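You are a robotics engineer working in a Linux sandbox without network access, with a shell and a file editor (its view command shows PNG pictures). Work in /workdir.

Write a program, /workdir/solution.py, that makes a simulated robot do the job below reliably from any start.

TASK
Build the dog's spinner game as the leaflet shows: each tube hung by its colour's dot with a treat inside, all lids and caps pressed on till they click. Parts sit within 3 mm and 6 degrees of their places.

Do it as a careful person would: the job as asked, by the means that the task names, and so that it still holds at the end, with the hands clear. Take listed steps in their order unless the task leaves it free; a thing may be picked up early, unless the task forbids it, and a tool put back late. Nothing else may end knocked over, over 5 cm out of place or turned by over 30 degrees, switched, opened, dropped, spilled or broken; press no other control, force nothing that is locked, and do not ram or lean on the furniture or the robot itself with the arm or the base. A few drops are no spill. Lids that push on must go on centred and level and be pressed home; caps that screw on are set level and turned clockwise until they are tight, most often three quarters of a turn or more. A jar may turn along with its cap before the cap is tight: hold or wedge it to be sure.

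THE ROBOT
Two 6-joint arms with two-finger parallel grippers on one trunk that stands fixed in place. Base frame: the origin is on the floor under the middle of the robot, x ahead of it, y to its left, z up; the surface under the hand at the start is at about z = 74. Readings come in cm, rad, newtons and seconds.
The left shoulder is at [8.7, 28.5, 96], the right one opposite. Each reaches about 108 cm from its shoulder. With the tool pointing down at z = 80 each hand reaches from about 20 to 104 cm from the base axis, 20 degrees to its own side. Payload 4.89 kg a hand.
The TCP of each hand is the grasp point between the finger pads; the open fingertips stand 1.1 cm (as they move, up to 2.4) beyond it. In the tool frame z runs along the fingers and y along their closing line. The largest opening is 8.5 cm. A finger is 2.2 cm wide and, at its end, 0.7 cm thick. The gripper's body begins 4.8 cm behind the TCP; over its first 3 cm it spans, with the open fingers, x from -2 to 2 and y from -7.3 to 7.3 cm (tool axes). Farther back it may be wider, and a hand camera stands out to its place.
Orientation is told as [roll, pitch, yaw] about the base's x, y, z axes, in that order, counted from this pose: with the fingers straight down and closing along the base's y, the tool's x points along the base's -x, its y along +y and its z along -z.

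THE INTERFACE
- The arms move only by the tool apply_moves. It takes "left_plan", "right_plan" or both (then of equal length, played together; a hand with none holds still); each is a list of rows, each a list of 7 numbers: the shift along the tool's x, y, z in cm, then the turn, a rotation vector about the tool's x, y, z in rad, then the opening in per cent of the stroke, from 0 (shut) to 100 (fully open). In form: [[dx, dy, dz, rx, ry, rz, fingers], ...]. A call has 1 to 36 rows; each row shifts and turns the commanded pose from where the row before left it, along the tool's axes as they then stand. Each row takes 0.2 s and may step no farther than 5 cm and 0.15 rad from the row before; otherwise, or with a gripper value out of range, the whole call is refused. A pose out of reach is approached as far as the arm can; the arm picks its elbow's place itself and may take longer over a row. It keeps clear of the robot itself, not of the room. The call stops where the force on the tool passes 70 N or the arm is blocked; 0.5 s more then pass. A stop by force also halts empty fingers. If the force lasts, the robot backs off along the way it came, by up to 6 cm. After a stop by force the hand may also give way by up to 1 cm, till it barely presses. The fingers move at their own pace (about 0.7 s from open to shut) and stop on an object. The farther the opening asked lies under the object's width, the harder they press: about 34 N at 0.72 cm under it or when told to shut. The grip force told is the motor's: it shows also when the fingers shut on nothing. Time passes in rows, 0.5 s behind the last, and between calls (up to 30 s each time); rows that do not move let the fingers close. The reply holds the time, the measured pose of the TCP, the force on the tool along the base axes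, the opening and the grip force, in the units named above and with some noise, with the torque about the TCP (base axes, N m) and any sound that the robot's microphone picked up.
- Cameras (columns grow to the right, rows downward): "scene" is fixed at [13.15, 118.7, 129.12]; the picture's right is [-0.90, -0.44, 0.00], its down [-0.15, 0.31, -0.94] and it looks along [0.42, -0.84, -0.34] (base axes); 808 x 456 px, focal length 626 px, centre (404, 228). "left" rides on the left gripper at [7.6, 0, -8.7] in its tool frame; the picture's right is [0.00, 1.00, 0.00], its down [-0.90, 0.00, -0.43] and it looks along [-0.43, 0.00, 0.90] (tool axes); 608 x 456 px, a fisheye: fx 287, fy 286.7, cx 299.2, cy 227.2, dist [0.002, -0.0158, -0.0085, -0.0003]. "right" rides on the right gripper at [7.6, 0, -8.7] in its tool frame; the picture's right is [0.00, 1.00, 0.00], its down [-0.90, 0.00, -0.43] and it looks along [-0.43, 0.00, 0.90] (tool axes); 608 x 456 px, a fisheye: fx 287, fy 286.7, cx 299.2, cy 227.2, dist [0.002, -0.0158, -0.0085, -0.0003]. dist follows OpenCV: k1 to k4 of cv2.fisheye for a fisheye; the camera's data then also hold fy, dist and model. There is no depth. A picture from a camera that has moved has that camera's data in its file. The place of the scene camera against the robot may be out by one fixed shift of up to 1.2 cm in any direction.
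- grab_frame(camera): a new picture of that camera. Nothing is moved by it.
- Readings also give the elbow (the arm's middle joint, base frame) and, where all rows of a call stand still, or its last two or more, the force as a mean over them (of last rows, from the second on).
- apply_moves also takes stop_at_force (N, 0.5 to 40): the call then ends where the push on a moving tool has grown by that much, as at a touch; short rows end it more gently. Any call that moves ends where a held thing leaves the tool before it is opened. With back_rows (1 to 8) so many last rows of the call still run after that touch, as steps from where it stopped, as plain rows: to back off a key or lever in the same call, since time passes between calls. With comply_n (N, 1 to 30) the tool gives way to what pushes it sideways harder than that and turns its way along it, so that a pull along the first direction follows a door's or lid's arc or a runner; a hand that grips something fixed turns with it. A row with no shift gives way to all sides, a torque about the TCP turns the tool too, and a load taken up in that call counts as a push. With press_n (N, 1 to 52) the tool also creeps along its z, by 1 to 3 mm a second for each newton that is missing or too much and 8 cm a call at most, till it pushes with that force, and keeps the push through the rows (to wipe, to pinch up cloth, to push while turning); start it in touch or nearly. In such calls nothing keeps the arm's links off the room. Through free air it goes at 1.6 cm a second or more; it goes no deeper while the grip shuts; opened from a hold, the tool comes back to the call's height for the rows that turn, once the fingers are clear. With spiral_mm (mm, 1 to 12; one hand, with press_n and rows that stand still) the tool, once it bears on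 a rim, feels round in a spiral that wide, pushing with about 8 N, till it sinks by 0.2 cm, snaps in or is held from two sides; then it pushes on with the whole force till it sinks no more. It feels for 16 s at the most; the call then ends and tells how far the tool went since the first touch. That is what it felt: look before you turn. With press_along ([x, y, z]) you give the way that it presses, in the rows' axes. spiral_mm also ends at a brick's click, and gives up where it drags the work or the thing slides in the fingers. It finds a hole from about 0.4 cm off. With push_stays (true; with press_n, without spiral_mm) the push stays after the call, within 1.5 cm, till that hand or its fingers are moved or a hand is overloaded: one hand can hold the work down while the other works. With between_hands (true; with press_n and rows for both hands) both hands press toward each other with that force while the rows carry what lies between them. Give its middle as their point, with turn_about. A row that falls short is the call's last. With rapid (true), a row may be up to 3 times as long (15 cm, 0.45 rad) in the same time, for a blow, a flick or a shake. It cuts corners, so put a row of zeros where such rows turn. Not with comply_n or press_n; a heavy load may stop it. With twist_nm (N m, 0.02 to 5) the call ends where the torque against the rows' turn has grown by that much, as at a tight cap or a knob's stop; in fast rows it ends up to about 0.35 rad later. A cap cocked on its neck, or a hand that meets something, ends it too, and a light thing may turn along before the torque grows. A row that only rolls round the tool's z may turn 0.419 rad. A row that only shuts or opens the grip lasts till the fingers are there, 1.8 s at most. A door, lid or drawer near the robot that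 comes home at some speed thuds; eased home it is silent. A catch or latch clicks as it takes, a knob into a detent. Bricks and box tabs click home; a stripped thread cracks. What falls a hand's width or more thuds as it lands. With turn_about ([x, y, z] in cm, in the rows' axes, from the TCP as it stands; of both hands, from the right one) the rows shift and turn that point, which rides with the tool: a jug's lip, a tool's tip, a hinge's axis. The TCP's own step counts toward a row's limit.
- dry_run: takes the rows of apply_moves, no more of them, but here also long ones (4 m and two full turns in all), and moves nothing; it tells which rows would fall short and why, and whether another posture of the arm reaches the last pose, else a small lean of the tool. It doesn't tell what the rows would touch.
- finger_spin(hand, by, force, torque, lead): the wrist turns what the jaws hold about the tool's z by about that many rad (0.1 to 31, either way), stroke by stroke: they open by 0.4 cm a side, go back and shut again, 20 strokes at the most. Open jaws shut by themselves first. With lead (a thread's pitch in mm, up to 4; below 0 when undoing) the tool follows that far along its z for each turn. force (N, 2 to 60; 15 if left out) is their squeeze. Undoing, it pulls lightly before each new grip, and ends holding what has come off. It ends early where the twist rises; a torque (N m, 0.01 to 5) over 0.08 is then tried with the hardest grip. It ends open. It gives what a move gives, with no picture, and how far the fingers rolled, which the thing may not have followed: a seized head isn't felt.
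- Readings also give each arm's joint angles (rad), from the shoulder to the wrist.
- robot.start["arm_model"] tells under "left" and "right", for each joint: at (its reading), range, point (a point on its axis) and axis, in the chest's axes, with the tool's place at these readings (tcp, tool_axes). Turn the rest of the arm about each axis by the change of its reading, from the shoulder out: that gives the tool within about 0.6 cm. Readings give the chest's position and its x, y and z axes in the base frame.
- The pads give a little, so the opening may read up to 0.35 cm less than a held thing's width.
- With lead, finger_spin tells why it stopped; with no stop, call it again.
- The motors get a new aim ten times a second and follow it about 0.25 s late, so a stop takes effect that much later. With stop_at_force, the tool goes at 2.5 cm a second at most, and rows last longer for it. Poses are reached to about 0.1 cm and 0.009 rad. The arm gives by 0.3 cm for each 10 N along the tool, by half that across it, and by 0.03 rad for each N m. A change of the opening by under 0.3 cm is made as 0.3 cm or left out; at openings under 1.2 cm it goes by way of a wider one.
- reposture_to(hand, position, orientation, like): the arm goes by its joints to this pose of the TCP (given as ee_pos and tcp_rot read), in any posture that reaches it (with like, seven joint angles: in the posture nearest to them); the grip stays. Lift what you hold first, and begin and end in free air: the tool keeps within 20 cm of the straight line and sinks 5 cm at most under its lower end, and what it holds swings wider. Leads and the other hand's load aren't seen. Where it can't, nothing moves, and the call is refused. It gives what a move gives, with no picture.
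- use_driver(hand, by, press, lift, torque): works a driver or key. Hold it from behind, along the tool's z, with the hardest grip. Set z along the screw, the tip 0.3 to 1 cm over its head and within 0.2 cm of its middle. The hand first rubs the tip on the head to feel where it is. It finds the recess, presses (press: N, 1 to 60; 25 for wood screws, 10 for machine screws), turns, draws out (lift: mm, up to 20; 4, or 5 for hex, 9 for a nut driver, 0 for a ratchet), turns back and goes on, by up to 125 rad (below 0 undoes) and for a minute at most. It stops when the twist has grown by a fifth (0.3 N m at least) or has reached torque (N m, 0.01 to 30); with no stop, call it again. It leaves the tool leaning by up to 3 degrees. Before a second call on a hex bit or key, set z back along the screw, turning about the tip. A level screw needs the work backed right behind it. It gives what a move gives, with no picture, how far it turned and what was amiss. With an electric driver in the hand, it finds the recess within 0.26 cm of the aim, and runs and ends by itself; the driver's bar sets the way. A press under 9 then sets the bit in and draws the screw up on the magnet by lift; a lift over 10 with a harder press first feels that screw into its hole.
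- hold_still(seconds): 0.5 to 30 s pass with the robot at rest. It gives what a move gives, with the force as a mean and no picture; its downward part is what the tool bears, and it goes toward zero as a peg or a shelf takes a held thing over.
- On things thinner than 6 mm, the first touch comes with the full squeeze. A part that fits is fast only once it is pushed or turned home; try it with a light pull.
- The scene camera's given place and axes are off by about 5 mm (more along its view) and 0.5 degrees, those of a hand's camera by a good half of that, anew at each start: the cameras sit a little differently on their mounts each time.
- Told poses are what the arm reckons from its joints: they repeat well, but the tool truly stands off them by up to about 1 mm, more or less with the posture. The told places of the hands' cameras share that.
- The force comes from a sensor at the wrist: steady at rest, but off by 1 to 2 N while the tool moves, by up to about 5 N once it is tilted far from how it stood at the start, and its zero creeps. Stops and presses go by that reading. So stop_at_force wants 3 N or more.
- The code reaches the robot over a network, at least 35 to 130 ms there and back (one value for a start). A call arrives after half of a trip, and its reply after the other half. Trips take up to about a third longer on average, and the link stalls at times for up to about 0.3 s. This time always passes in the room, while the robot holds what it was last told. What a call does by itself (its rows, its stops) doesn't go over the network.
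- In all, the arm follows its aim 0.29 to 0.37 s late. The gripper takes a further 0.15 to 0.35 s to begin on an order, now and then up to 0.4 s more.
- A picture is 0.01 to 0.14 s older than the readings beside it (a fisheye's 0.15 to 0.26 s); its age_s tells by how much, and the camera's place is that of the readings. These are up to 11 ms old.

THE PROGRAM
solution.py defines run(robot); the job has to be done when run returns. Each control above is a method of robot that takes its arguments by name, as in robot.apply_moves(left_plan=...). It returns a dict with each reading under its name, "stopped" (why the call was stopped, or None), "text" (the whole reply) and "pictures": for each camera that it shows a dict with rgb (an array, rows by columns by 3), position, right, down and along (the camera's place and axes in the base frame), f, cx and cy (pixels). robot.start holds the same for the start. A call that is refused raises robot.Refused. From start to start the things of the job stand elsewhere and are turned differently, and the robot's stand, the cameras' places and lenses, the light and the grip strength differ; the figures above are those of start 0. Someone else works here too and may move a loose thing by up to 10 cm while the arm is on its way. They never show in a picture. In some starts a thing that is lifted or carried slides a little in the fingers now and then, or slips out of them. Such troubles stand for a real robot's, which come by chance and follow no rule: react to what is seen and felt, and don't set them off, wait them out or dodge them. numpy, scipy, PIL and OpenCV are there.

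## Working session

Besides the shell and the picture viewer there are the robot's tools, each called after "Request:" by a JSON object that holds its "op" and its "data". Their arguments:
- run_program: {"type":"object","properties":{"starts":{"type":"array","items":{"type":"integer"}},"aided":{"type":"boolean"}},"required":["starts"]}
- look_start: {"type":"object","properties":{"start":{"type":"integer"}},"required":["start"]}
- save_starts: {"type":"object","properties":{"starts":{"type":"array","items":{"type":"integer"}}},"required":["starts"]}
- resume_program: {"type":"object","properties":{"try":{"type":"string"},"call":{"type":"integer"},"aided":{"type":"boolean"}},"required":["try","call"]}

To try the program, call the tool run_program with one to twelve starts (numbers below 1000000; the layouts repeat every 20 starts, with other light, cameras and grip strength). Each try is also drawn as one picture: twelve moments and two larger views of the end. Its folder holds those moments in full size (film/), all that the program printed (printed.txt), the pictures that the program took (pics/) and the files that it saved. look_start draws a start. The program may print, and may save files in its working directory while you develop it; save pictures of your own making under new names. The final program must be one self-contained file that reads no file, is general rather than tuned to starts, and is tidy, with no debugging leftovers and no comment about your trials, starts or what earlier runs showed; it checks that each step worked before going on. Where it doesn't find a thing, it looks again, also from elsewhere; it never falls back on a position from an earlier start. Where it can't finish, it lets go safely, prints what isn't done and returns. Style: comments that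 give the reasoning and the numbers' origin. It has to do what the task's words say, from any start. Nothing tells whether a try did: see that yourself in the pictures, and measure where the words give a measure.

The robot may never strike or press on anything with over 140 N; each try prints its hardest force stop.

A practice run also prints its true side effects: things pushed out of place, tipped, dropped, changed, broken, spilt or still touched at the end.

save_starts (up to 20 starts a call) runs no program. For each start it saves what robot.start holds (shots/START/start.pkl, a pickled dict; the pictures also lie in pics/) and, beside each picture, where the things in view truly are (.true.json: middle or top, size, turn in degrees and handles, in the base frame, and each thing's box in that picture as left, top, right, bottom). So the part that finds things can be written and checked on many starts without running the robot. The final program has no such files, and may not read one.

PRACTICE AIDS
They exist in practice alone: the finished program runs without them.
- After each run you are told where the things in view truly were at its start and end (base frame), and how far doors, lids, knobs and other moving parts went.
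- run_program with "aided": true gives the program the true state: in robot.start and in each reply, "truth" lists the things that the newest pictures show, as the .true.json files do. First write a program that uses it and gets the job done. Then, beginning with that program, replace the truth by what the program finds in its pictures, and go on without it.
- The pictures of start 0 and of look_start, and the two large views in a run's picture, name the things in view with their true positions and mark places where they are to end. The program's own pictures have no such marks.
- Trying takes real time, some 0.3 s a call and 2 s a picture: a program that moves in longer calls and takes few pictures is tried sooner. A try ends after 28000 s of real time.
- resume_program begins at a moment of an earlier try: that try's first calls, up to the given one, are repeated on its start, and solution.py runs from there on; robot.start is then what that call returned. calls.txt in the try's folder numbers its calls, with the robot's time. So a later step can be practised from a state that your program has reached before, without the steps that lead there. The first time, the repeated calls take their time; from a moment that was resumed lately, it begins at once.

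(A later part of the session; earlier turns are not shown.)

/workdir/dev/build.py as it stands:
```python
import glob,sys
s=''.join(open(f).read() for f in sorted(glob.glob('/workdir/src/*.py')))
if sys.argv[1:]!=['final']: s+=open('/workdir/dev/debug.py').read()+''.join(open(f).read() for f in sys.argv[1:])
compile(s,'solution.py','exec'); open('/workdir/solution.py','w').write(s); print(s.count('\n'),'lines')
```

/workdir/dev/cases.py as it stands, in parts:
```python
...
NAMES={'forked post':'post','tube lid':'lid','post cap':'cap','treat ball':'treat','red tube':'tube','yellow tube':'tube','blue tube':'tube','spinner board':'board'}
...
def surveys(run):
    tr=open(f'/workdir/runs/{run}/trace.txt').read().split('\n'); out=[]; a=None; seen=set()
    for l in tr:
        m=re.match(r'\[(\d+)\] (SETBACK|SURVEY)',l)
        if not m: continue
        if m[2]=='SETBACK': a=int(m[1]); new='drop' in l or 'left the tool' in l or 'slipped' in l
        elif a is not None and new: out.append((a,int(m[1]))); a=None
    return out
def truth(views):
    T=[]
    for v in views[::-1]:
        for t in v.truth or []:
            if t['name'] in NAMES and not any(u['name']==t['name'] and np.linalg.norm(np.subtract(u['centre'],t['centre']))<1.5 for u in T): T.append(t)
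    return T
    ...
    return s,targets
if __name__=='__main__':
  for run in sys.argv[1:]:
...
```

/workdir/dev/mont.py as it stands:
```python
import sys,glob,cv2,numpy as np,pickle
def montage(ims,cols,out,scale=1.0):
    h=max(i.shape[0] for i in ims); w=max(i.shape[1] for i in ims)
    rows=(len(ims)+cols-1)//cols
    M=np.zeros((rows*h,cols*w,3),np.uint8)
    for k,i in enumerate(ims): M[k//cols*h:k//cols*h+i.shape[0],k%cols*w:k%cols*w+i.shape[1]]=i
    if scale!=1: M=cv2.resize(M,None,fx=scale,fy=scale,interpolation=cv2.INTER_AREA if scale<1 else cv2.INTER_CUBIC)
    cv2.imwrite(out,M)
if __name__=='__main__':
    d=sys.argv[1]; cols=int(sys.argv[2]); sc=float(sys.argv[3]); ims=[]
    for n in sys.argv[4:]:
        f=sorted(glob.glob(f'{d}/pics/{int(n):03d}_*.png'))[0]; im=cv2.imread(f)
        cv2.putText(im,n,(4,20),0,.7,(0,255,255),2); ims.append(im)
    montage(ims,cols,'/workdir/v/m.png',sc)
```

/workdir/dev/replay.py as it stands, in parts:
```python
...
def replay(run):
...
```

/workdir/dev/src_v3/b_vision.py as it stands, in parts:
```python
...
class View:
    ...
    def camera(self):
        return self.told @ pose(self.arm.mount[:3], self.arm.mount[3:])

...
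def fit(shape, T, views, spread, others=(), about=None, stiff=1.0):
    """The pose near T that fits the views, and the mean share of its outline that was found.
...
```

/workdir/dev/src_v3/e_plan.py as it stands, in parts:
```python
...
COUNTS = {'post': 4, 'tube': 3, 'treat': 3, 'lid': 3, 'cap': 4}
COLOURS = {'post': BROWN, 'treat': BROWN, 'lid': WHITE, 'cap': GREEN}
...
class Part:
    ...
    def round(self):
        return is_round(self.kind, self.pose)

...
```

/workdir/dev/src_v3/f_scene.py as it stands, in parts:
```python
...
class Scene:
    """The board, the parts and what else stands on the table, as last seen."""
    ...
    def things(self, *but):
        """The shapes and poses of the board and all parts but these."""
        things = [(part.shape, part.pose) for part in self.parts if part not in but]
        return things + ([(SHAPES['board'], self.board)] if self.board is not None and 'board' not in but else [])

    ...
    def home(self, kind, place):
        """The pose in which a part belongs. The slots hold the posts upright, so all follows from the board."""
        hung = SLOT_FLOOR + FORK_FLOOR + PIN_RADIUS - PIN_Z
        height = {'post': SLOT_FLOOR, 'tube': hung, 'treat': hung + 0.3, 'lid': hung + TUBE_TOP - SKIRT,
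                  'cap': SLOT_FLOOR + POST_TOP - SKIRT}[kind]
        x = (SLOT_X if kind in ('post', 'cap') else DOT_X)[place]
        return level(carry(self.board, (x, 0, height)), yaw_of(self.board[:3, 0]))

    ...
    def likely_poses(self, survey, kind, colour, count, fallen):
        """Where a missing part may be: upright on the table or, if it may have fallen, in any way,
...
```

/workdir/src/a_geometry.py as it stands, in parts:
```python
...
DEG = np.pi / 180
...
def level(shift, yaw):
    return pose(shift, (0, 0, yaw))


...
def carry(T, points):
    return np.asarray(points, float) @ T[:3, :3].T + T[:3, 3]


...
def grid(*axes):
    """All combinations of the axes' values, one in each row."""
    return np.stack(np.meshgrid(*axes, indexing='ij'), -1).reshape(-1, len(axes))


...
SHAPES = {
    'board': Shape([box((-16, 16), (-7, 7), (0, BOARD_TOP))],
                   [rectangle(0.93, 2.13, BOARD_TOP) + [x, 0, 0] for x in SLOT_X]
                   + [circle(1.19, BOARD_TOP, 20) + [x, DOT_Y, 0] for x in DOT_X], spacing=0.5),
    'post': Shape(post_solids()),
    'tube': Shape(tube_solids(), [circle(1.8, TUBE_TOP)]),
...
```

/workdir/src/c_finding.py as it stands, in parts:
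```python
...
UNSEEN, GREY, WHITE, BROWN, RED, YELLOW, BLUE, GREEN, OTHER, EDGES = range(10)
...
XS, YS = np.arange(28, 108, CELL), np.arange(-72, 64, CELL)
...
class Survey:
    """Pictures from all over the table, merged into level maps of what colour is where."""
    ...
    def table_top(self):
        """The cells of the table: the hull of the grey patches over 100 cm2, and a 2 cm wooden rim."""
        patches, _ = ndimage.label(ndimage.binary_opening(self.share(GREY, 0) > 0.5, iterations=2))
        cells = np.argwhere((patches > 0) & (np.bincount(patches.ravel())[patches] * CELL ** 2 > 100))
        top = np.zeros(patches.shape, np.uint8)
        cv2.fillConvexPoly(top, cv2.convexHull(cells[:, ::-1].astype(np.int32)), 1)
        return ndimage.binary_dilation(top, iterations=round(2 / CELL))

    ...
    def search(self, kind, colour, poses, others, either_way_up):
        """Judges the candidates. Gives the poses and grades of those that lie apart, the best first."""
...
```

View /workdir/v/m.png

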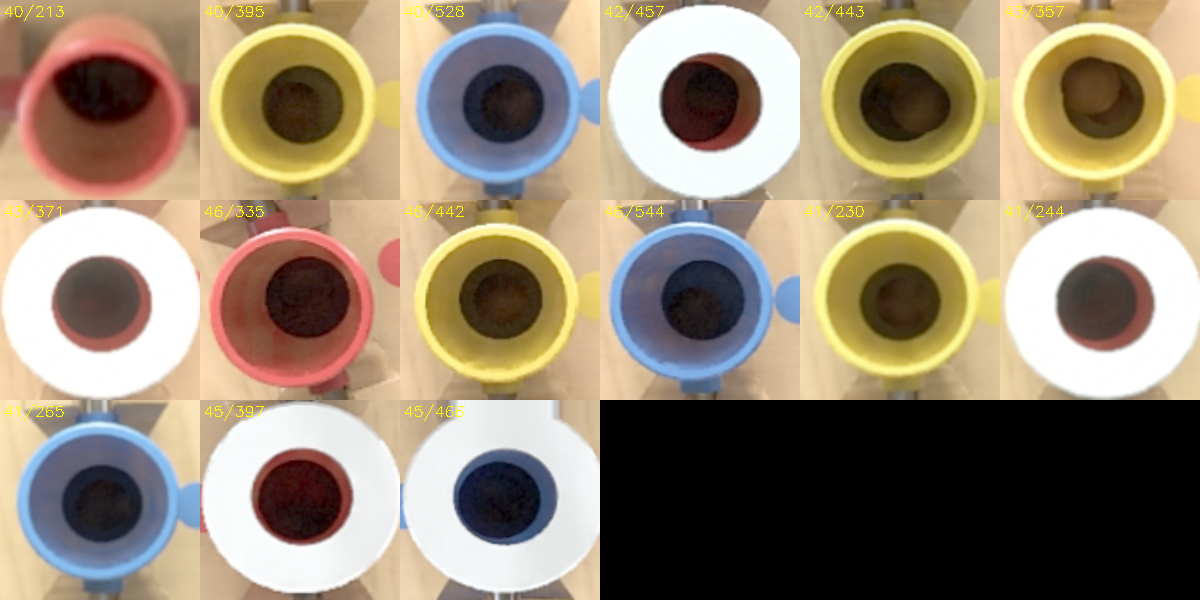

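```bash
cd /workdir && cat > dev/small.py <<'E'
"""Recorded lid/cap drops of run 038: python3 dev/small.py [near|all] [case numbers]"""
from cases import *
import load
CASES=[(40,342,375,'lid',(68.8,31.5,74.7),0),(40,429,507,'lid',None,180),(42,346,425,'lid',(54.8,18.3,76),143),(42,474,553,'lid',(59.4,25.6,74.7),180),
 (43,427,510,'lid',(72.1,24.5,76.1),40),(46,476,522,'lid',(72.9,32.2,75.5),22),(40,617,688,'cap',(52.8,39.7,74.9),180),(40,745,784,'cap',(76.6,23.6,74.9),180),
 (42,659,692,'cap',(58.4,18.4,77.4),180),(43,621,654,'cap',(63.8,24,74.9),-1),(43,673,700,'cap',(57.6,16.6,75.2),90),(43,782,847,'cap',(79.2,6.1,87.5),94)]
_V={}
def case(k):
    s,a,b,kind,c,tilt=CASES[k]; run=f'038_start{s}'
    if run not in _V: _V[run]=replay(run)[0]
    V=_V[run]; views=[v for n,v in V.items() if a<n<=b]; tr=open(f'/workdir/runs/{run}/trace.txt').read(); tr=tr[:tr.index(f'[{a}] SETBACK')]
    T=truth([v for n,v in V.items() if n<=b]); B=[t for t in T if 'board' in t['name']][0]
    sc=Scene(); sc.table=float(re.search(r'SURVEY table (\S+)',tr)[1]); sc.board=level((*B['centre'][:2],sc.table),B['yaw']*DEG); sc.dots=(RED,YELLOW,BLUE)
    sc.board,_=fit(SHAPES['board'],sc.board,views[:12],(.3,.3,0,0,0,.02))
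    done=[(k,p) for k in('post','tube') for p in range(COUNTS[k])]+[(m[1],int(m[2])) for m in re.finditer(r'CONFIRM (lid|cap) (\d)',tr)]
    sc.parts=[Part(k,sc.dots[p] if k=='tube' else COLOURS[k],sc.home(k,p),p) for k,p in done]
    now=truth(views)
    for t in now:
        k=NAMES[t['name']]
        if k in('lid','cap') and t['tilt']<5 and t['centre'][2]<75 and (c is None or np.linalg.norm(np.subtract(t['centre'],c))>1.5):
            sc.parts.append(Part(k,COLOURS[k],level((*t['centre'][:2],sc.table),t['yaw']*DEG)))
    sv=Survey(views,sc.table); sc.top=Survey(views[:12],sc.table).table_top(); sc.wall=float(re.search(r'wall (\S+)',tr)[1])
    return sc,views,kind,c,tilt
if __name__=='__main__':
  for k in map(int,sys.argv[2:]) if sys.argv[2:] else range(len(CASES)):
    sc,views,kind,c,tilt=case(k); t0=time.time(); out=f'{k} {kind} {c} {tilt}'
    if sys.argv[1]=='near':
        c=c or (83,12,75); sc.top=sc.top&(np.linalg.norm(grid(XS,YS)-c[:2],axis=1)<6).reshape(sc.top.shape)
        views=views[:12]+[v for v in views[12:] if np.linalg.norm(v.camera()[:3,3]-c)<31][:4]
    else: views=views[:12]
    sv=Survey(views,sc.table); P=sc.likely_poses(sv,kind,COLOURS[kind],3,True)
    for T,g in sv.search(kind,COLOURS[kind],P,sc.things(),True)[:4]: out+=f" | {g:.2f} {carry(T,SHAPES[kind].centre).round(1).tolist()} {np.degrees(np.arccos(np.clip(T[2,2],-1,1))):.0f}"
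    print(out,f'({len(views)} views, {len(P)} poses, {time.time()-t0:.0f} s)',flush=True)
E
(python3 dev/small.py near 0 1 2 3 4 5 > /tmp/a.txt &  python3 dev/small.py near 6 7 8 9 10 11 > /tmp/b.txt; wait); cat /tmp/a.txt /tmp/b.txt
```

```text
0 lid (68.8, 31.5, 74.7) 0 | 0.76 [68.9, 31.6, 74.8] 0 | 0.13 [68.9, 31.8, 76.5] 90 (15 views, 4 poses, 4 s)
1 lid None 180 | 0.76 [88.7, 15.7, 74.8] 180 | 0.06 [86.3, 13.6, 76.5] 90 | 0.00 [84.6, 11.3, 76.5] 90 (16 views, 4 poses, 6 s)
2 lid (54.8, 18.3, 76) 143 | 0.15 [55.2, 18.3, 74.8] 0 | 0.11 [54.9, 18.5, 76.5] 90 | 0.04 [54.2, 15.6, 77.7] 87 | 0.04 [55.7, 13.9, 76.5] 90 (16 views, 4 poses, 8 s)
3 lid (59.4, 25.6, 74.7) 180 | 0.74 [59.4, 25.7, 74.8] 180 | 0.14 [58.2, 25.8, 76.5] 90 (16 views, 4 poses, 3 s)
4 lid (72.1, 24.5, 76.1) 40 | 0.64 [72.3, 24.4, 76.0] 49 (16 views, 4 poses, 5 s)
5 lid (72.9, 32.2, 75.5) 22 | 0.56 [73.0, 32.3, 74.7] 0 | 0.23 [72.3, 31.3, 76.5] 90 (15 views, 4 poses, 3 s)
6 cap (52.8, 39.7, 74.9) 180 (12 views, 0 poses, 3 s)
7 cap (76.6, 23.6, 74.9) 180 | 0.76 [76.6, 23.4, 74.6] 78 (15 views, 5 poses, 8 s)
8 cap (58.4, 18.4, 77.4) 180 | 0.79 [58.4, 18.4, 77.2] 81 (15 views, 5 poses, 10 s)
9 cap (63.8, 24, 74.9) -1 | 0.80 [63.8, 24.2, 74.7] 73 (15 views, 3 poses, 4 s)
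10 cap (57.6, 16.6, 75.2) 90 | 0.83 [57.6, 16.6, 75.3] 90 (12 views, 3 poses, 5 s)
11 cap (79.2, 6.1, 87.5) 94 (16 views, 3 poses, 5 s)
numpy/_core/fromnumeric.py:3860: RuntimeWarning: Mean of empty slice.
  return _methods._mean(a, axis=axis, dtype=dtype,
numpy/_core/_methods.py:144: RuntimeWarning: invalid value encountered in scalar divide
  ret = ret.dtype.type(ret / rcount)
```

```bash
cd /workdir && python3 dev/build.py final && wc -l solution.py src/*
```

```text
1942 lines
  1942 solution.py
   301 src/a_geometry.py
   184 src/b_vision.py
   299 src/c_finding.py
   211 src/d_arm.py
   125 src/e_plan.py
   179 src/f_scene.py
   184 src/g_planner.py
   459 src/h_job.py
  3884 total
```

Request:
{"op": "run_program", "data": {"starts": [62,63,64,65]}}

```text
start 62: the program ran to its end; ended at 863 s after 456 calls; force stops 0; side effects: none; picture: runs/039_start62/film.png
truly, at the start (base frame, cm): spinner board middle [63.2, 5.6, 75.3], turned -93.0 degrees; forked post middle [75.3, -31.5, 79.6], turned 24.0 degrees; forked post middle [65.4, -29.8, 79.6], turned 106.0 degrees; forked post middle [46.3, -27.5, 79.6], turned 106.0 degrees; forked post middle [64.7, -42.3, 79.6], turned -144.0 degrees; red tube middle [64.7, -21.5, 78.6], turned -115.0 degrees; treat ball middle [44.6, 9.5, 75.1], turned -126.0 degrees; yellow tube middle [76.6, 0.2, 78.6], turned -136.0 degrees; treat ball middle [52.5, 33.0, 75.1], turned -165.0 degrees; blue tube middle [56.1, -25.8, 78.6], turned -117.0 degrees; treat ball middle [48.8, 17.2, 75.1], turned 137.0 degrees; post cap middle [75.3, 22.1, 74.8], turned -101.0 degrees; post cap middle [72.7, 30.8, 74.8], turned -24.0 degrees; post cap middle [51.6, 25.6, 74.8], turned 87.0 degrees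; post cap middle [60.3, 30.4, 74.8], turned -37.0 degrees; tube lid middle [44.6, 38.3, 74.7], turned -97.0 degrees
truly, at the end (base frame, cm): spinner board middle [63.2, 5.6, 75.3], turned -93.0 degrees; forked post middle [62.7, -6.0, 80.6], turned 87.0 degrees; forked post middle [63.8, 17.3, 80.6], turned 88.0 degrees; forked post middle [63.4, 9.6, 80.6], turned 88.0 degrees; forked post middle [63.1, 1.7, 80.6], turned -93.0 degrees; red tube middle [63.6, 13.4, 83.0], turned -93.0 degrees; yellow tube middle [63.3, 5.8, 83.0], turned -92.0 degrees; treat ball middle [62.8, -1.9, 79.9], turned 132.0 degrees; blue tube middle [62.9, -2.2, 83.0], turned 87.0 degrees; post cap middle [62.7, -6.0, 86.1], turned 87.0 degrees; post cap middle [63.8, 17.3, 86.0], turned 87.0 degrees; post cap middle [63.1, 1.7, 86.0], turned 87.0 degrees; post cap middle [63.4, 9.6, 86.0], turned 88.0 degrees; tube lid middle [62.8, -2.1, 87.3], turned 10.0 degrees; tube lid middle [63.5, 13.4, 87.3], turned 100.0 degrees; tube lid middle [63.2, 5.8, 87.3], turned -80.0 degrees
Looking again: the right arm did not arrive: stopped in row 6 (right hand): the held thing left the tool; the commanded pose is now the measured one
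Done.

start 63: the program ran to its end; ended at 807 s after 426 calls; force stops 0; side effects: none; picture: runs/039_start63/film.png
truly, at the start (base frame, cm): spinner board middle [79.9, 9.3, 75.3], turned -93.0 degrees; forked post middle [70.7, -30.2, 79.6], turned 63.0 degrees; forked post middle [59.6, -20.7, 79.6], turned -175.0 degrees; forked post middle [62.1, -30.0, 79.6], turned -73.0 degrees; forked post middle [76.6, -24.6, 79.6], turned -115.0 degrees; red tube middle [68.4, -14.0, 78.6], turned -98.0 degrees; treat ball middle [62.6, 22.7, 75.1], turned 34.0 degrees; yellow tube middle [81.2, -14.5, 78.6], turned -147.0 degrees; treat ball middle [51.3, 9.9, 75.1], turned -65.0 degrees; blue tube middle [57.1, -13.3, 78.6], turned 162.0 degrees; treat ball middle [89.6, -12.0, 75.1], turned 31.0 degrees; post cap middle [84.9, 30.3, 74.8], turned 47.0 degrees; post cap middle [75.3, 31.6, 74.8], turned -96.0 degrees; post cap middle [63.2, 28.5, 74.8], turned 87.0 degrees; post cap middle [57.8, 39.8, 74.8], turned -103.0 degrees; tube lid middle [59.7, 48.1, 74.7], turned 80.0 degrees
truly, at the end (base frame, cm): spinner board middle [79.9, 9.3, 75.3], turned -93.0 degrees; forked post middle [79.3, -2.4, 80.6], turned 87.0 degrees; forked post middle [80.5, 21.0, 80.6], turned -93.0 degrees; forked post middle [80.0, 13.2, 80.6], turned -93.0 degrees; forked post middle [79.6, 5.4, 80.6], turned -93.0 degrees; red tube middle [80.3, 17.1, 83.0], turned -93.0 degrees; yellow tube middle [80.0, 9.3, 83.0], turned -93.0 degrees; blue tube middle [79.4, 1.5, 83.0], turned 87.0 degrees; treat ball middle [79.7, 1.3, 79.9], turned 32.0 degrees; post cap middle [79.3, -2.4, 86.0], turned -94.0 degrees; post cap middle [79.6, 5.4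, 86.0], turned 87.0 degrees; post cap middle [80.0, 13.2, 86.0], turned 87.0 degrees; post cap middle [80.5, 21.0, 86.0], turned -93.0 degrees; tube lid middle [79.6, 1.5, 87.3], turned -170.0 degrees; tube lid middle [80.2, 17.1, 87.3], turned 159.0 degrees; tube lid middle [79.7, 9.3, 87.3], turned -20.0 degrees
Looking again: the lid is not between the fingers
Done.

start 64: the program ran to its end; ended at 884 s after 444 calls; force stops 0; side effects: none; picture: runs/039_start64/film.png
truly, at the start (base frame, cm): spinner board middle [61.2, 9.9, 75.3], turned -91.0 degrees; forked post middle [49.5, -32.4, 79.6], turned -53.0 degrees; forked post middle [41.8, -38.6, 79.6], turned -109.0 degrees; forked post middle [68.4, -25.5, 79.6], turned -53.0 degrees; forked post middle [56.9, -33.9, 79.6], turned -141.0 degrees; red tube middle [55.5, -15.5, 78.6], turned 8.0 degrees; treat ball middle [49.3, 15.5, 75.1], turned -97.0 degrees; yellow tube middle [70.2, -12.8, 78.6], turned -121.0 degrees; treat ball middle [38.6, 7.1, 75.1], turned 66.0 degrees; blue tube middle [45.8, -15.2, 78.6], turned 48.0 degrees; treat ball middle [38.6, -2.8, 75.1], turned 9.0 degrees; post cap middle [67.4, 31.7, 74.8], turned -87.0 degrees; post cap middle [64.1, 37.5, 74.8], turned 102.0 degrees; post cap middle [50.6, 33.4, 74.8], turned 74.0 degrees; post cap middle [57.0, 35.7, 74.8], turned 19.0 degrees; tube lid middle [43.3, 38.0, 74.7], turned -176.0 degrees
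truly, at the end (base frame, cm): spinner board middle [61.2, 9.8, 75.3], turned -91.0 degrees; forked post middle [61.0, -1.9, 80.6], turned -91.0 degrees; forked post middle [61.4, 21.6, 80.6], turned -91.0 degrees; forked post middle [61.3, 13.7, 80.6], turned -91.0 degrees; forked post middle [61.1, 5.9, 80.6], turned -91.0 degrees; red tube middle [61.4, 17.7, 83.0], turned 89.0 degrees; yellow tube middle [61.2, 9.8, 83.0], turned -91.0 degrees; blue tube middle [61.0, 2.0, 83.0], turned 89.0 degrees; post cap middle [61.0, -1.9, 86.0], turned 89.0 degrees; post cap middle [61.1, 5.9, 86.0], turned -91.0 degrees; post cap middle [61.3, 13.7, 86.0], turned 89.0 degrees; post cap middle [61.4, 21.6, 86.0], turned 89.0 degrees; tube lid middle [61.1, 9.8, 87.3], turned -80.0 degrees; tube lid middle [61.1, 2.0, 87.3], turned 162.0 degrees; tube lid middle [61.4, 17.7, 87.3], turned 72.0 degrees; purple button base middle [48.6, -43.7, 75.0], turned -90.0 degrees
Looking again: the right arm did not arrive: stopped in row 6 (right hand): the held thing left the tool; the commanded pose is now the measured one
Done.

start 65: the program ran to its end; ended at 759 s after 394 calls; force stops 0; side effects: none; picture: runs/039_start65/film.png
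truly, at the start (base frame, cm): spinner board middle [68.6, -2.5, 75.3], turned -89.0 degrees; forked post middle [47.5, -3.7, 79.6], turned -79.0 degrees; forked post middle [72.0, -33.1, 79.6], turned -56.0 degrees; forked post middle [59.4, -34.3, 79.6], turned 169.0 degrees; forked post middle [59.3, -28.4, 79.6], turned -96.0 degrees; red tube middle [69.6, -25.0, 78.6], turned -74.0 degrees; treat ball middle [76.6, 16.7, 75.1], turned 142.0 degrees; yellow tube middle [80.4, -25.8, 78.6], turned -141.0 degrees; treat ball middle [53.8, 24.4, 75.1], turned 177.0 degrees; blue tube middle [54.5, -19.5, 78.6], turned 63.0 degrees; treat ball middle [78.7, -1.5, 75.1], turned 158.0 degrees; post cap middle [85.1, 16.9, 74.8], turned 173.0 degrees; post cap middle [80.1, 24.1, 74.8], turned 94.0 degrees; post cap middle [56.4, 11.7, 74.8], turned -87.0 degrees; post cap middle [61.9, 25.9, 74.8], turned -101.0 degrees; tube lid middle [56.2, 32.2, 74.7], turned -82.0 degrees
truly, at the end (base frame, cm): spinner board middle [68.6, -2.5, 75.3], turned -89.0 degrees; forked post middle [68.4, 9.2, 80.6], turned -89.0 degrees; forked post middle [68.5, 1.4, 80.6], turned -89.0 degrees; forked post middle [68.7, -6.4, 80.6], turned 91.0 degrees; forked post middle [68.7, -14.2, 80.6], turned -89.0 degrees; red tube middle [68.2, 5.4, 83.0], turned -90.0 degrees; yellow tube middle [68.6, -2.4, 83.0], turned -89.0 degrees; blue tube middle [68.6, -10.3, 83.0], turned 91.0 degrees; treat ball middle [68.7, -10.5, 79.9], turned -21.0 degrees; post cap middle [68.7, -6.4, 86.0], turned 90.0 degrees; post cap middle [68.5, 1.4, 86.0], turned 91.0 degrees; post cap middle [68.7, -14.2, 86.0], turned -90.0 degrees; post cap middle [68.4, 9.2, 86.0], turned 91.0 degrees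; tube lid middle [68.6, -2.4, 87.3], turned -165.0 degrees; tube lid middle [68.8, 5.4, 87.3], turned -18.0 degrees; tube lid middle [68.6, -10.3, 87.3], turned 43.0 degrees
Done.
```

```bash
cd /workdir && cat src/a_geometry.py src/b_vision.py
```

```text
"""Builds the dog's spinner game in the leaflet's order: posts, tubes, treats, lids, caps.

Lengths are in cm, forces in N and angles in rad unless a name says otherwise. A pose is a
4 x 4 matrix. Every part is found with the hand cameras by fitting the edges of its model to
the pictures, and is measured anew by the arm that handles it just before it is touched.
"""
import contextlib
import functools
import itertools
from dataclasses import dataclass

import cv2
import numpy as np
from scipy import ndimage
from scipy.spatial import ConvexHull
from scipy.spatial.transform import Rotation

# ---------------------------------------------------------------------------- poses

DOWN = np.diag([-1.0, 1.0, -1.0])  # the tool's axes at roll = pitch = yaw = 0
UP = np.array([0.0, 0.0, 1.0])
DEG = np.pi / 180


def pose(shift=(0, 0, 0), turn=(0, 0, 0)):
    """The pose with this origin and this rotation vector."""
    T = np.eye(4)
    T[:3, :3] = Rotation.from_rotvec(turn).as_matrix()
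    T[:3, 3] = shift
    return T


def level(shift, yaw):
    return pose(shift, (0, 0, yaw))


def tool_pose(at, yaw, lean=0.0):
    """The hand turned by yaw, then leant about its closing line; lean > 0 lowers the camera."""
    T = level(at, yaw) @ pose(turn=(0, -lean, 0))
    T[:3, :3] = T[:3, :3] @ DOWN
    return T


def yaw_and_lean(T):
    """The inverse of tool_pose, for a closing line that is about level."""
    yaw = np.arctan2(-T[0, 1], T[1, 1])
    return yaw, np.arctan2(T[0, 2] * np.cos(yaw) + T[1, 2] * np.sin(yaw), -T[2, 2])


def levelled(T):
    """The nearest pose of the tool whose closing line is level."""
    return tool_pose(T[:3, 3], *yaw_and_lean(T))


def inverse(T):
    return np.linalg.inv(T)


def carry(T, points):
    return np.asarray(points, float) @ T[:3, :3].T + T[:3, 3]


def raised(T, height):
    return pose((0, 0, height)) @ T


def spun(T, angle, about):
    """The pose turned about the upright through a point."""
    return level(about, angle) @ pose(-np.asarray(about)) @ T


def tilted(T, about, low_side, angle):
    """The pose tilted about a point, so that it dips toward a level direction."""
    return pose(about, angle * np.cross(UP, low_side)) @ pose(-about) @ T


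def heading(yaw):
    return np.array([np.cos(yaw), np.sin(yaw), 0])


def yaw_of(direction):
    return np.arctan2(direction[1], direction[0])


def wrap(angle, period=2 * np.pi):
    return (angle + period / 2) % period - period / 2


def unit(v):
    return v / (np.linalg.norm(v, axis=-1, keepdims=True) + 1e-12)


def angle_between(a, b):
    return np.arccos(np.clip(a @ b, -1, 1))


def grid(*axes):
    """All combinations of the axes' values, one in each row."""
    return np.stack(np.meshgrid(*axes, indexing='ij'), -1).reshape(-1, len(axes))


# ---------------------------------------------------------------------------- shapes


def box(x, y, z):
    return grid(x, y, z).astype(float)


def circle(radius, z, count=48):
    a = np.arange(count) * 2 * np.pi / count
    return np.stack([radius * np.cos(a), radius * np.sin(a), z + 0 * a], -1)


def lathe(*profile, count=48):
    """The corners of a round solid from its (radius, z) outline."""
    return np.vstack([circle(radius, z, count) for radius, z in profile])


def rectangle(half_x, half_y, z):
    return np.array([[-half_x, -half_y, z], [half_x, -half_y, z], [half_x, half_y, z], [-half_x, half_y, z]])


class Solid:
    """A convex body, given by its corners."""

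    def __init__(self, corners):
        self.corners = np.asarray(corners, float)
        self.hull = ConvexHull(self.corners)
        self.planes = np.unique(self.hull.equations.round(6), axis=0)

    def distance(self, points):
        """How far points lie outside the farthest face; below 0 inside."""
        return (points @ self.planes[:, :3].T + self.planes[:, 3]).max(-1)

    def hides(self, points, eye, margin):
        """Whether the solid, grown by margin, cuts the line from each point to the eye."""
        start = points @ self.planes[:, :3].T + self.planes[:, 3] - margin
        end = self.planes[:, :3] @ eye + self.planes[:, 3] - margin
        crossing = start / (start - end + 1e-12)
        enters = np.where(start > 0, np.where(end > 0, 1, crossing), 0).max(1)
        leaves = np.where((start <= 0) & (end > 0), crossing, 1).min(1)
        return enters < leaves

    def edges(self):
        """Each edge's two ends and the normals of its two faces."""
        normals = self.hull.equations[:, :3]
        for face, others in enumerate(self.hull.neighbors):
            for k, other in enumerate(others):
                if other > face and normals[face] @ normals[other] < 0.99999:
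                    a, b = self.corners[np.delete(self.hull.simplices[face], k)]
                    yield a, b, normals[face], normals[other]


def along(a, b, spacing):
    count = max(1, round(np.linalg.norm(b - a) / spacing))
    return a + ((np.arange(count) + 0.5) / count)[:, None] * (b - a)


class Shape:
    """A union of solids, with closed outlines (hole rims, dots) that show from above or from below."""

    def __init__(self, solids, above=(), below=(), spacing=0.2):
        self.solids = [Solid(corners) for corners in solids]
        self.corners = np.vstack([solid.corners for solid in self.solids])
        self.low, self.high = self.corners.min(0), self.corners.max(0)
        self.centre = (self.low + self.high) / 2
        self.radius = np.linalg.norm(self.corners - self.centre, axis=1).max()
        rows = []
        for solid in self.solids:
            for a, b, n1, n2 in solid.edges():
                points = along(a, b, spacing)
                for other in self.solids:  # where two solids meet flush, no edge shows
                    if other is not solid:
                        points = points[other.distance(points) > 0.01]
                rows += [[p, unit(b - a), n1, n2] for p in points]
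        for mark, normal in [(mark, UP) for mark in above] + [(mark, -UP) for mark in below]:
            for a, b in zip(mark, np.roll(mark, -1, 0)):
                rows += [[p, unit(b - a), normal, normal] for p in along(a, b, spacing)]
        self.points, self.tangents, self.n1, self.n2 = np.array(rows).transpose(1, 0, 2)
        self.in_hollow = self.solids[0].distance(self.points) < -0.1

    def outline(self, eye):
        """Points and tangents of the lines that show from the eye (in the shape's own axes)."""
        ray = eye - self.points
        front1, front2 = (self.n1 * ray).sum(1) > 0, (self.n2 * ray).sum(1) > 0
        bend = (self.n1 * self.n2).sum(1)
        rounded = (bend > 0.8) & (bend < 1)  # a facet of a round face shows only as a silhouette
        shown = (front1 != front2) | (front1 & ~rounded)
        tangents = np.where(rounded[:, None], unit(np.cross(self.n1 + self.n2, ray)), self.tangents)[shown]
        points = self.points[shown]
        clear = ~self.hides(points, eye, -0.03) | self.in_hollow[shown]
        return points[clear], tangents[clear]

    def hides(self, points, eye, margin):
        ray = eye - points
        nearest = np.clip(((self.centre - points) * ray).sum(1) / (ray * ray).sum(1), 0, 1)
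        near = np.linalg.norm(points + nearest[:, None] * ray - self.centre, axis=1) < self.radius + 0.5
        hidden = np.zeros(len(points), bool)
        if near.any():
            hidden[near] = np.any([solid.hides(points[near], eye, margin) for solid in self.solids], 0)
        return hidden


# The game's parts, measured in close pictures. Each origin is the middle of the underside.
# The board's x runs along its slots; posts, tubes and caps are placed with their x along it.
BOARD_TOP = 2.6
SLOT_FLOOR = 1.0
SLOT_X = (-11.7, -3.9, 3.9, 11.7)
DOT_X = (-7.8, 0.0, 7.8)
DOT_Y = -4.6
POST_TOP = 11.2
FORK_FLOOR = 9.0
TUBE_TOP = 9.2
PIN_Z, PIN_RADIUS = 6.0, 0.4
TREAT_RADIUS = 1.1
SKIRT = 1.0  # how far a lid or a cap reaches down over what it closes
SKIRT_RADIUS = 2.2  # inside a lid, 1 mm clear of the tube
# Tubes and lids look round, but to the jaws they have twelve flats, with a corner on their x axis.
FACET = 30 * DEG


def post_solids():
    """Two prongs of full length, their tips bevelled by 1.5 mm, and the web between them."""
    outline = [(0.5, 0), (2.0, 0), (2.1, 0.1), (2.1, POST_TOP - 0.15), (1.95, POST_TOP),
               (0.65, POST_TOP), (0.5, POST_TOP - 0.15)]
    prong = np.array([(x, y, z) for x in (-0.9, 0.9) for y, z in outline])
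    return [prong, prong * [1, -1, 1], box((-0.9, 0.9), (-0.5, 0.5), (0, FORK_FLOOR))]


def cap_solid():
    """A box of 2.5 x 4.9 x 1.7 with its upper edges rounded by 2 mm."""
    rounding = [rectangle(1.05 + 0.2 * np.cos(a), 2.25 + 0.2 * np.cos(a), 1.5 + 0.2 * np.sin(a))
                for a in np.linspace(0, np.pi / 2, 4)]
    return np.vstack([rectangle(1.25, 2.45, 0)] + rounding)


def tube_solids():
    """The tube, and on either side a hub and a pin."""
    stubs = [lathe((radius, 1.9 * side), (radius, reach * side), count=24)[:, [2, 0, 1]] + [0, 0, PIN_Z]
             for side in (1, -1) for radius, reach in ((0.7, 2.95), (PIN_RADIUS, 3.8))]
    return [lathe((2.1, 0), (2.1, TUBE_TOP))] + stubs


SHAPES = {
    'board': Shape([box((-16, 16), (-7, 7), (0, BOARD_TOP))],
                   [rectangle(0.93, 2.13, BOARD_TOP) + [x, 0, 0] for x in SLOT_X]
                   + [circle(1.19, BOARD_TOP, 20) + [x, DOT_Y, 0] for x in DOT_X], spacing=0.5),
    'post': Shape(post_solids()),
    'tube': Shape(tube_solids(), [circle(1.8, TUBE_TOP)]),
    'treat': Shape([lathe(*[(TREAT_RADIUS * np.sin(a), TREAT_RADIUS * (1 - np.cos(a)))
                            for a in np.linspace(0.1, np.pi - 0.1, 16)], count=32)]),
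    'lid': Shape([lathe((2.45, 0), (2.45, 1.4))], [circle(1.2, 1.4, 36)],
                 [circle(SKIRT_RADIUS, 0), circle(1.2, SKIRT, 36)]),
    'cap': Shape([cap_solid()], below=[rectangle(1.0, 2.2, 0)]),
}


def resting(kind, turn):
    """The pose of a part that is turned so and lies on the plane z = 0, its middle over the origin."""
    shape, T = SHAPES[kind], pose(turn=turn)
    return pose((*-carry(T, shape.centre)[:2], -carry(T, shape.corners)[:, 2].min())) @ T


# How a part can come to rest: as it is laid out, or turned about its x or y by so many degrees.
# The long ones may be propped up on something at any angle. Each may also lie end for end.
PROPPED = (90, 75, 58, 40, 22)
RESTS = {kind: [resting(kind, (x * DEG, y * DEG, 0)) for x, y in [(0, 0)] + turns] for kind, turns in {
    'post': [(0, tilt) for tilt in PROPPED] + [(tilt, 0) for tilt in PROPPED],
    'tube': [(tilt, 0) for tilt in PROPPED],
    'treat': [],
    'lid': [(90, 0)],
    'cap': [(90, 0), (0, 90)],
}.items()}


def end_for_end(kind, T):
    centre = SHAPES[kind].centre
    return T @ pose(centre, (0, np.pi, 0)) @ pose(-centre)


# ---------------------------------------------------------------------------- the hand

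STROKE = 8.53
RELEASE_GAP = 0.55  # between each finger and a part that it has let go
CAMERA = (7.6, 0, -8.7)


def fingertip(opening):
    """How far the fingertips stand beyond the TCP: each swings on a 5.75 cm link as it closes."""
    return 1.1 + np.sqrt(5.75 ** 2 - (3.7 - (STROKE - opening) / 2) ** 2) - 4.4


def hand_solids(opening):
    """The fingers' pads and links and the gripper's body, in the tool's axes."""
    tip, y = fingertip(opening), opening / 2
    pad = np.vstack([box((-1.1, 1.1), (y, y + 0.75), [tip]), box((-1.1, 1.1), (y, y + 1.35), [tip - 3.75])])
    links = np.vstack([box((-1.95, 1.95), (y + 0.1, y + 1.5), [tip - 3.6]),
                       box((-1.4, 1.4), [y + 3.1], [tip - 5.1]),
                       box((-1.95, 1.95), (0.7, max(y + 3.1, 5.5)), [-6.5])])
    body = [box((-2, 2), (-3.75, 3.75), (-5.2, -7)), lathe((3.75, -6.8), (3.75, -14), count=16)]
    return [pad, pad * [1, -1, 1], links, links * [1, -1, 1]] + body


# ---------------------------------------------------------------------------- pictures


class View:
    """One picture of a hand camera, with where that hand and its fingers stood."""

    def __init__(self, picture, arm):
        self.arm, self.tool = arm, arm.measured()
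        # The camera's told place is off by a shift that is fixed in the base frame. The mean of how
        # it stands to the told TCP gives that shift, and then the TCP at the moment of the picture.
        arm.offsets.append(picture['position'] - carry(self.tool, CAMERA))
        position = picture['position'] - np.mean(arm.offsets, 0)
        self.tool[:3, 3] = position - self.tool[:3, :3] @ CAMERA
        self.fingers = [Solid(corners) for corners in hand_solids(arm.opening())]
        self.rgb = np.asarray(picture['rgb'])
        self.focal = np.array([picture['f'], picture['fy']])
        self.centre = np.array([picture['cx'], picture['cy']])
        self.dist = picture['dist']
        axes = np.column_stack([picture['right'], picture['down'], picture['along']])
        self.told = pose(position, Rotation.from_matrix(axes).as_rotvec())

    def camera(self):
        return self.told @ pose(self.arm.mount[:3], self.arm.mount[3:])

    def pixels(self, points):
        """OpenCV's fisheye model, for points in the camera's axes."""
        r = np.hypot(points[..., 0], points[..., 1]) + 1e-9
        theta = np.arctan2(r, points[..., 2])
        t2, k = np.minimum(theta, 1.3) ** 2, self.dist
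        bent = theta * (1 + t2 * (k[0] + t2 * (k[1] + t2 * (k[2] + t2 * k[3]))))
        return points[..., :2] * (bent / r)[..., None] * self.focal + self.centre

    def project(self, points):
        return self.pixels(carry(inverse(self.camera()), points))

    def framed(self, uv):
        """Within the picture and the lens's circle, which is about one focal length in radius."""
        return ((uv[..., 1] > 3) & (uv[..., 1] < self.rgb.shape[0] - 4)
                & (np.linalg.norm((uv - self.centre) / self.focal, axis=-1) < 0.97))

    def shows(self, points, others):
        """Which points (base frame) are in the picture, behind neither a finger nor another part."""
        eye = self.camera()[:3, 3]
        shown = self.framed(self.project(points))
        to_tool = inverse(self.tool)
        for solid in self.fingers:
            shown &= ~solid.hides(carry(to_tool, points), carry(to_tool, eye), 0.05)
        for shape, T in others:
            shown &= ~shape.hides(carry(inverse(T), points), carry(inverse(T), eye), 0.1)
        return shown

    def colours(self, uv):
        uv = np.asarray(uv, np.float32)
        return cv2.remap(self.rgb.astype(np.float32), uv[..., 0], uv[..., 1], cv2.INTER_CUBIC)


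def visible_outline(shape, in_camera, view, others):
    """The pixels of the shape's outline that show, their normals, and their points on the shape."""
    points, tangents = shape.outline(inverse(in_camera)[:3, 3])
    shown = view.shows(carry(view.camera() @ in_camera, points), others)
    points, tangents = points[shown], tangents[shown]
    uv = view.pixels(carry(in_camera, points))
    return uv, unit(view.pixels(carry(in_camera, points + 0.01 * tangents)) - uv)[:, ::-1] * [1, -1], points


STEP = 0.25  # pixels between the samples across an edge


def edge_strength(view, uv, normals, reach):
    """The change of colour per pixel along each normal, every STEP from -reach to reach."""
    across = np.arange(-reach - 3, reach + 3 + STEP / 2, STEP)
    tangents = normals[:, ::-1] * [1, -1]
    line = uv[:, None] + across[:, None] * normals[:, None]
    colours = np.mean([view.colours(line + k * tangents[:, None]) for k in (-1, 0, 1)], 0)
    slope = ndimage.gaussian_filter1d(colours, 0.7 / STEP, axis=1, order=1) / STEP
    trim = round(3 / STEP)
    return np.linalg.norm(slope, axis=-1)[:, trim:-trim]


EDGE_FLOOR = 4.0  # grey levels per pixel; the cameras' grain stays below this


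def nearest_edges(strength, expected, window):
    """For each profile, the offset (pixels) of its best peak near the expected one, or NaN."""
    offsets = (np.arange(strength.shape[1]) - (strength.shape[1] - 1) / 2)[1:-1] * STEP
    left, mid, right = strength[:, :-2], strength[:, 1:-1], strength[:, 2:]
    miss = (offsets - expected[:, None]) / window
    peaks = (mid > left) & (mid >= right) & (mid > EDGE_FLOOR) & (abs(miss) < 1)
    best = (peaks * np.sqrt(mid) * np.exp(-miss ** 2)).argmax(1)
    rows = np.arange(len(best))
    a, b, c = left[rows, best], mid[rows, best], right[rows, best]
    return np.where(peaks[rows, best], offsets[best] + STEP * (a - c) / (2 * (a - 2 * b + c) - 1e-9), np.nan)


def best_offset(strength, slopes, spread):
    """The change of parameters within +-spread that lays the most model points on edges.

    Trying the whole range keeps the fit from settling on a nearby parallel edge or a shadow.
    """
    score = ndimage.gaussian_filter1d(strength / (strength + 4 * EDGE_FLOOR), 0.6 / STEP, axis=1)
    rows, last = np.arange(len(score))[:, None], score.shape[1] - 1
    random = np.random.default_rng(0)
    leaders = np.zeros((1, len(spread)))
    for scale in (1, 0.3, 0.1):
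        tries = leaders[random.integers(len(leaders), size=1500)]
        tries = np.vstack([leaders, tries + random.uniform(-scale, scale, tries.shape) * spread])
        index = np.clip(np.rint(slopes @ tries.T / STEP + last / 2), 0, last).astype(int)
        leaders = tries[np.argsort(-score[rows, index].mean(0))[:8]]
    return leaders[0]


def align(shape, views, placed, spread, others=(), stiff=1.0):
    """Fits parameters so that the shape's outline lies on the edges in the views.

    placed(parameters, view) gives the shape's pose in the view's camera axes. The parameters
    start at 0 and are sought within about +-spread. Gives them, and the share of the visible
    outline that lies on an edge in each view (NaN where too little of it shows).
    """
    spread = np.asarray(spread, float)
    d = np.zeros(len(spread))
    for search, window in ((1, 2.0), (0.3, 1.5), (0, 1.2)):
        strengths, slopes = [], []
        for view in views:
            uv, normals, points = visible_outline(shape, placed(d, view), view, others)
            slopes.append(np.column_stack([
                ((view.pixels(carry(placed(d + 1e-4 * e, view), points)) - uv) * normals).sum(1) / 1e-4
                for e in np.eye(len(d))]))
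            strengths.append((view, uv, normals))
        counts = [len(s) for s in slopes]
        slopes = np.vstack(slopes)
        if len(slopes) < 12:
            return d, np.full(len(views), np.nan)
        reach = int(min(40, search * np.linalg.norm(slopes * spread, axis=1).max())) + 3
        strength = np.vstack([edge_strength(view, uv, normals, reach) for view, uv, normals in strengths if len(uv)])
        few = slice(None, None, 1 + len(slopes) // 500)
        change = best_offset(strength[few], slopes[few], search * spread) if search else 0 * d
        found = nearest_edges(strength, slopes @ change, window)
        J, r = slopes[np.isfinite(found)], found[np.isfinite(found)]
        # Neighbouring points err alike, so each counts as if it were good to only 2 pixels.
        prior = np.diag((2.0 * stiff / spread) ** 2)
        for _ in range(6):
            weight = 1 / (1 + ((r - J @ change) / (window / 3)) ** 2)
            change = np.linalg.solve(J.T * weight @ J + prior, J.T * weight @ r - prior @ d)
        d = d + change
    on_edge = np.split(abs(found - slopes @ change) < 0.8, np.cumsum(counts)[:-1])
    return d, np.array([hits.mean() if len(hits) >= 12 else np.nan for hits in on_edge])


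def fit(shape, T, views, spread, others=(), about=None, stiff=1.0):
    """The pose near T that fits the views, and the mean share of its outline that was found.

    spread is how far it may be off: three shifts and three turns in the axes of the pose
    `about` (the shape's own if left out); 0 holds that one fixed.
    """
    about = T if about is None else about
    free = np.flatnonzero(spread)
    rest = inverse(about) @ T

    def moved(d):
        change = np.zeros(6)
        change[free] = d
        return about @ pose(change[:3], change[3:]) @ rest

    to_camera = {view: inverse(view.camera()) for view in views}
    d, support = align(shape, views, lambda d, view: to_camera[view] @ moved(d), np.array(spread)[free], others, stiff)
    return moved(d), np.nanmean(support) if np.isfinite(support).any() else np.nan


def calibrate(arm, views, T, others):
    """Finds how the arm's camera sits on its mount from views of the board; gives the board's pose."""
    def moved(d):
        return T @ level(d[:3], d[3])

    def placed(d, view):
        mount = arm.mount + d[4:]
        return inverse(view.told @ pose(mount[:3], mount[3:])) @ moved(d)

    # The cameras' told places are off by about 3 mm (more along the view) and 0.3 degrees.
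    spread = [0.3, 0.3, 0.15, 0.015, 0.3, 0.3, 0.8, 0.008, 0.008, 0.008]
    d, support = align(SHAPES['board'], views, placed, spread, others)
    arm.mount = arm.mount + d[4:]
    return moved(d), np.nanmean(support)
```

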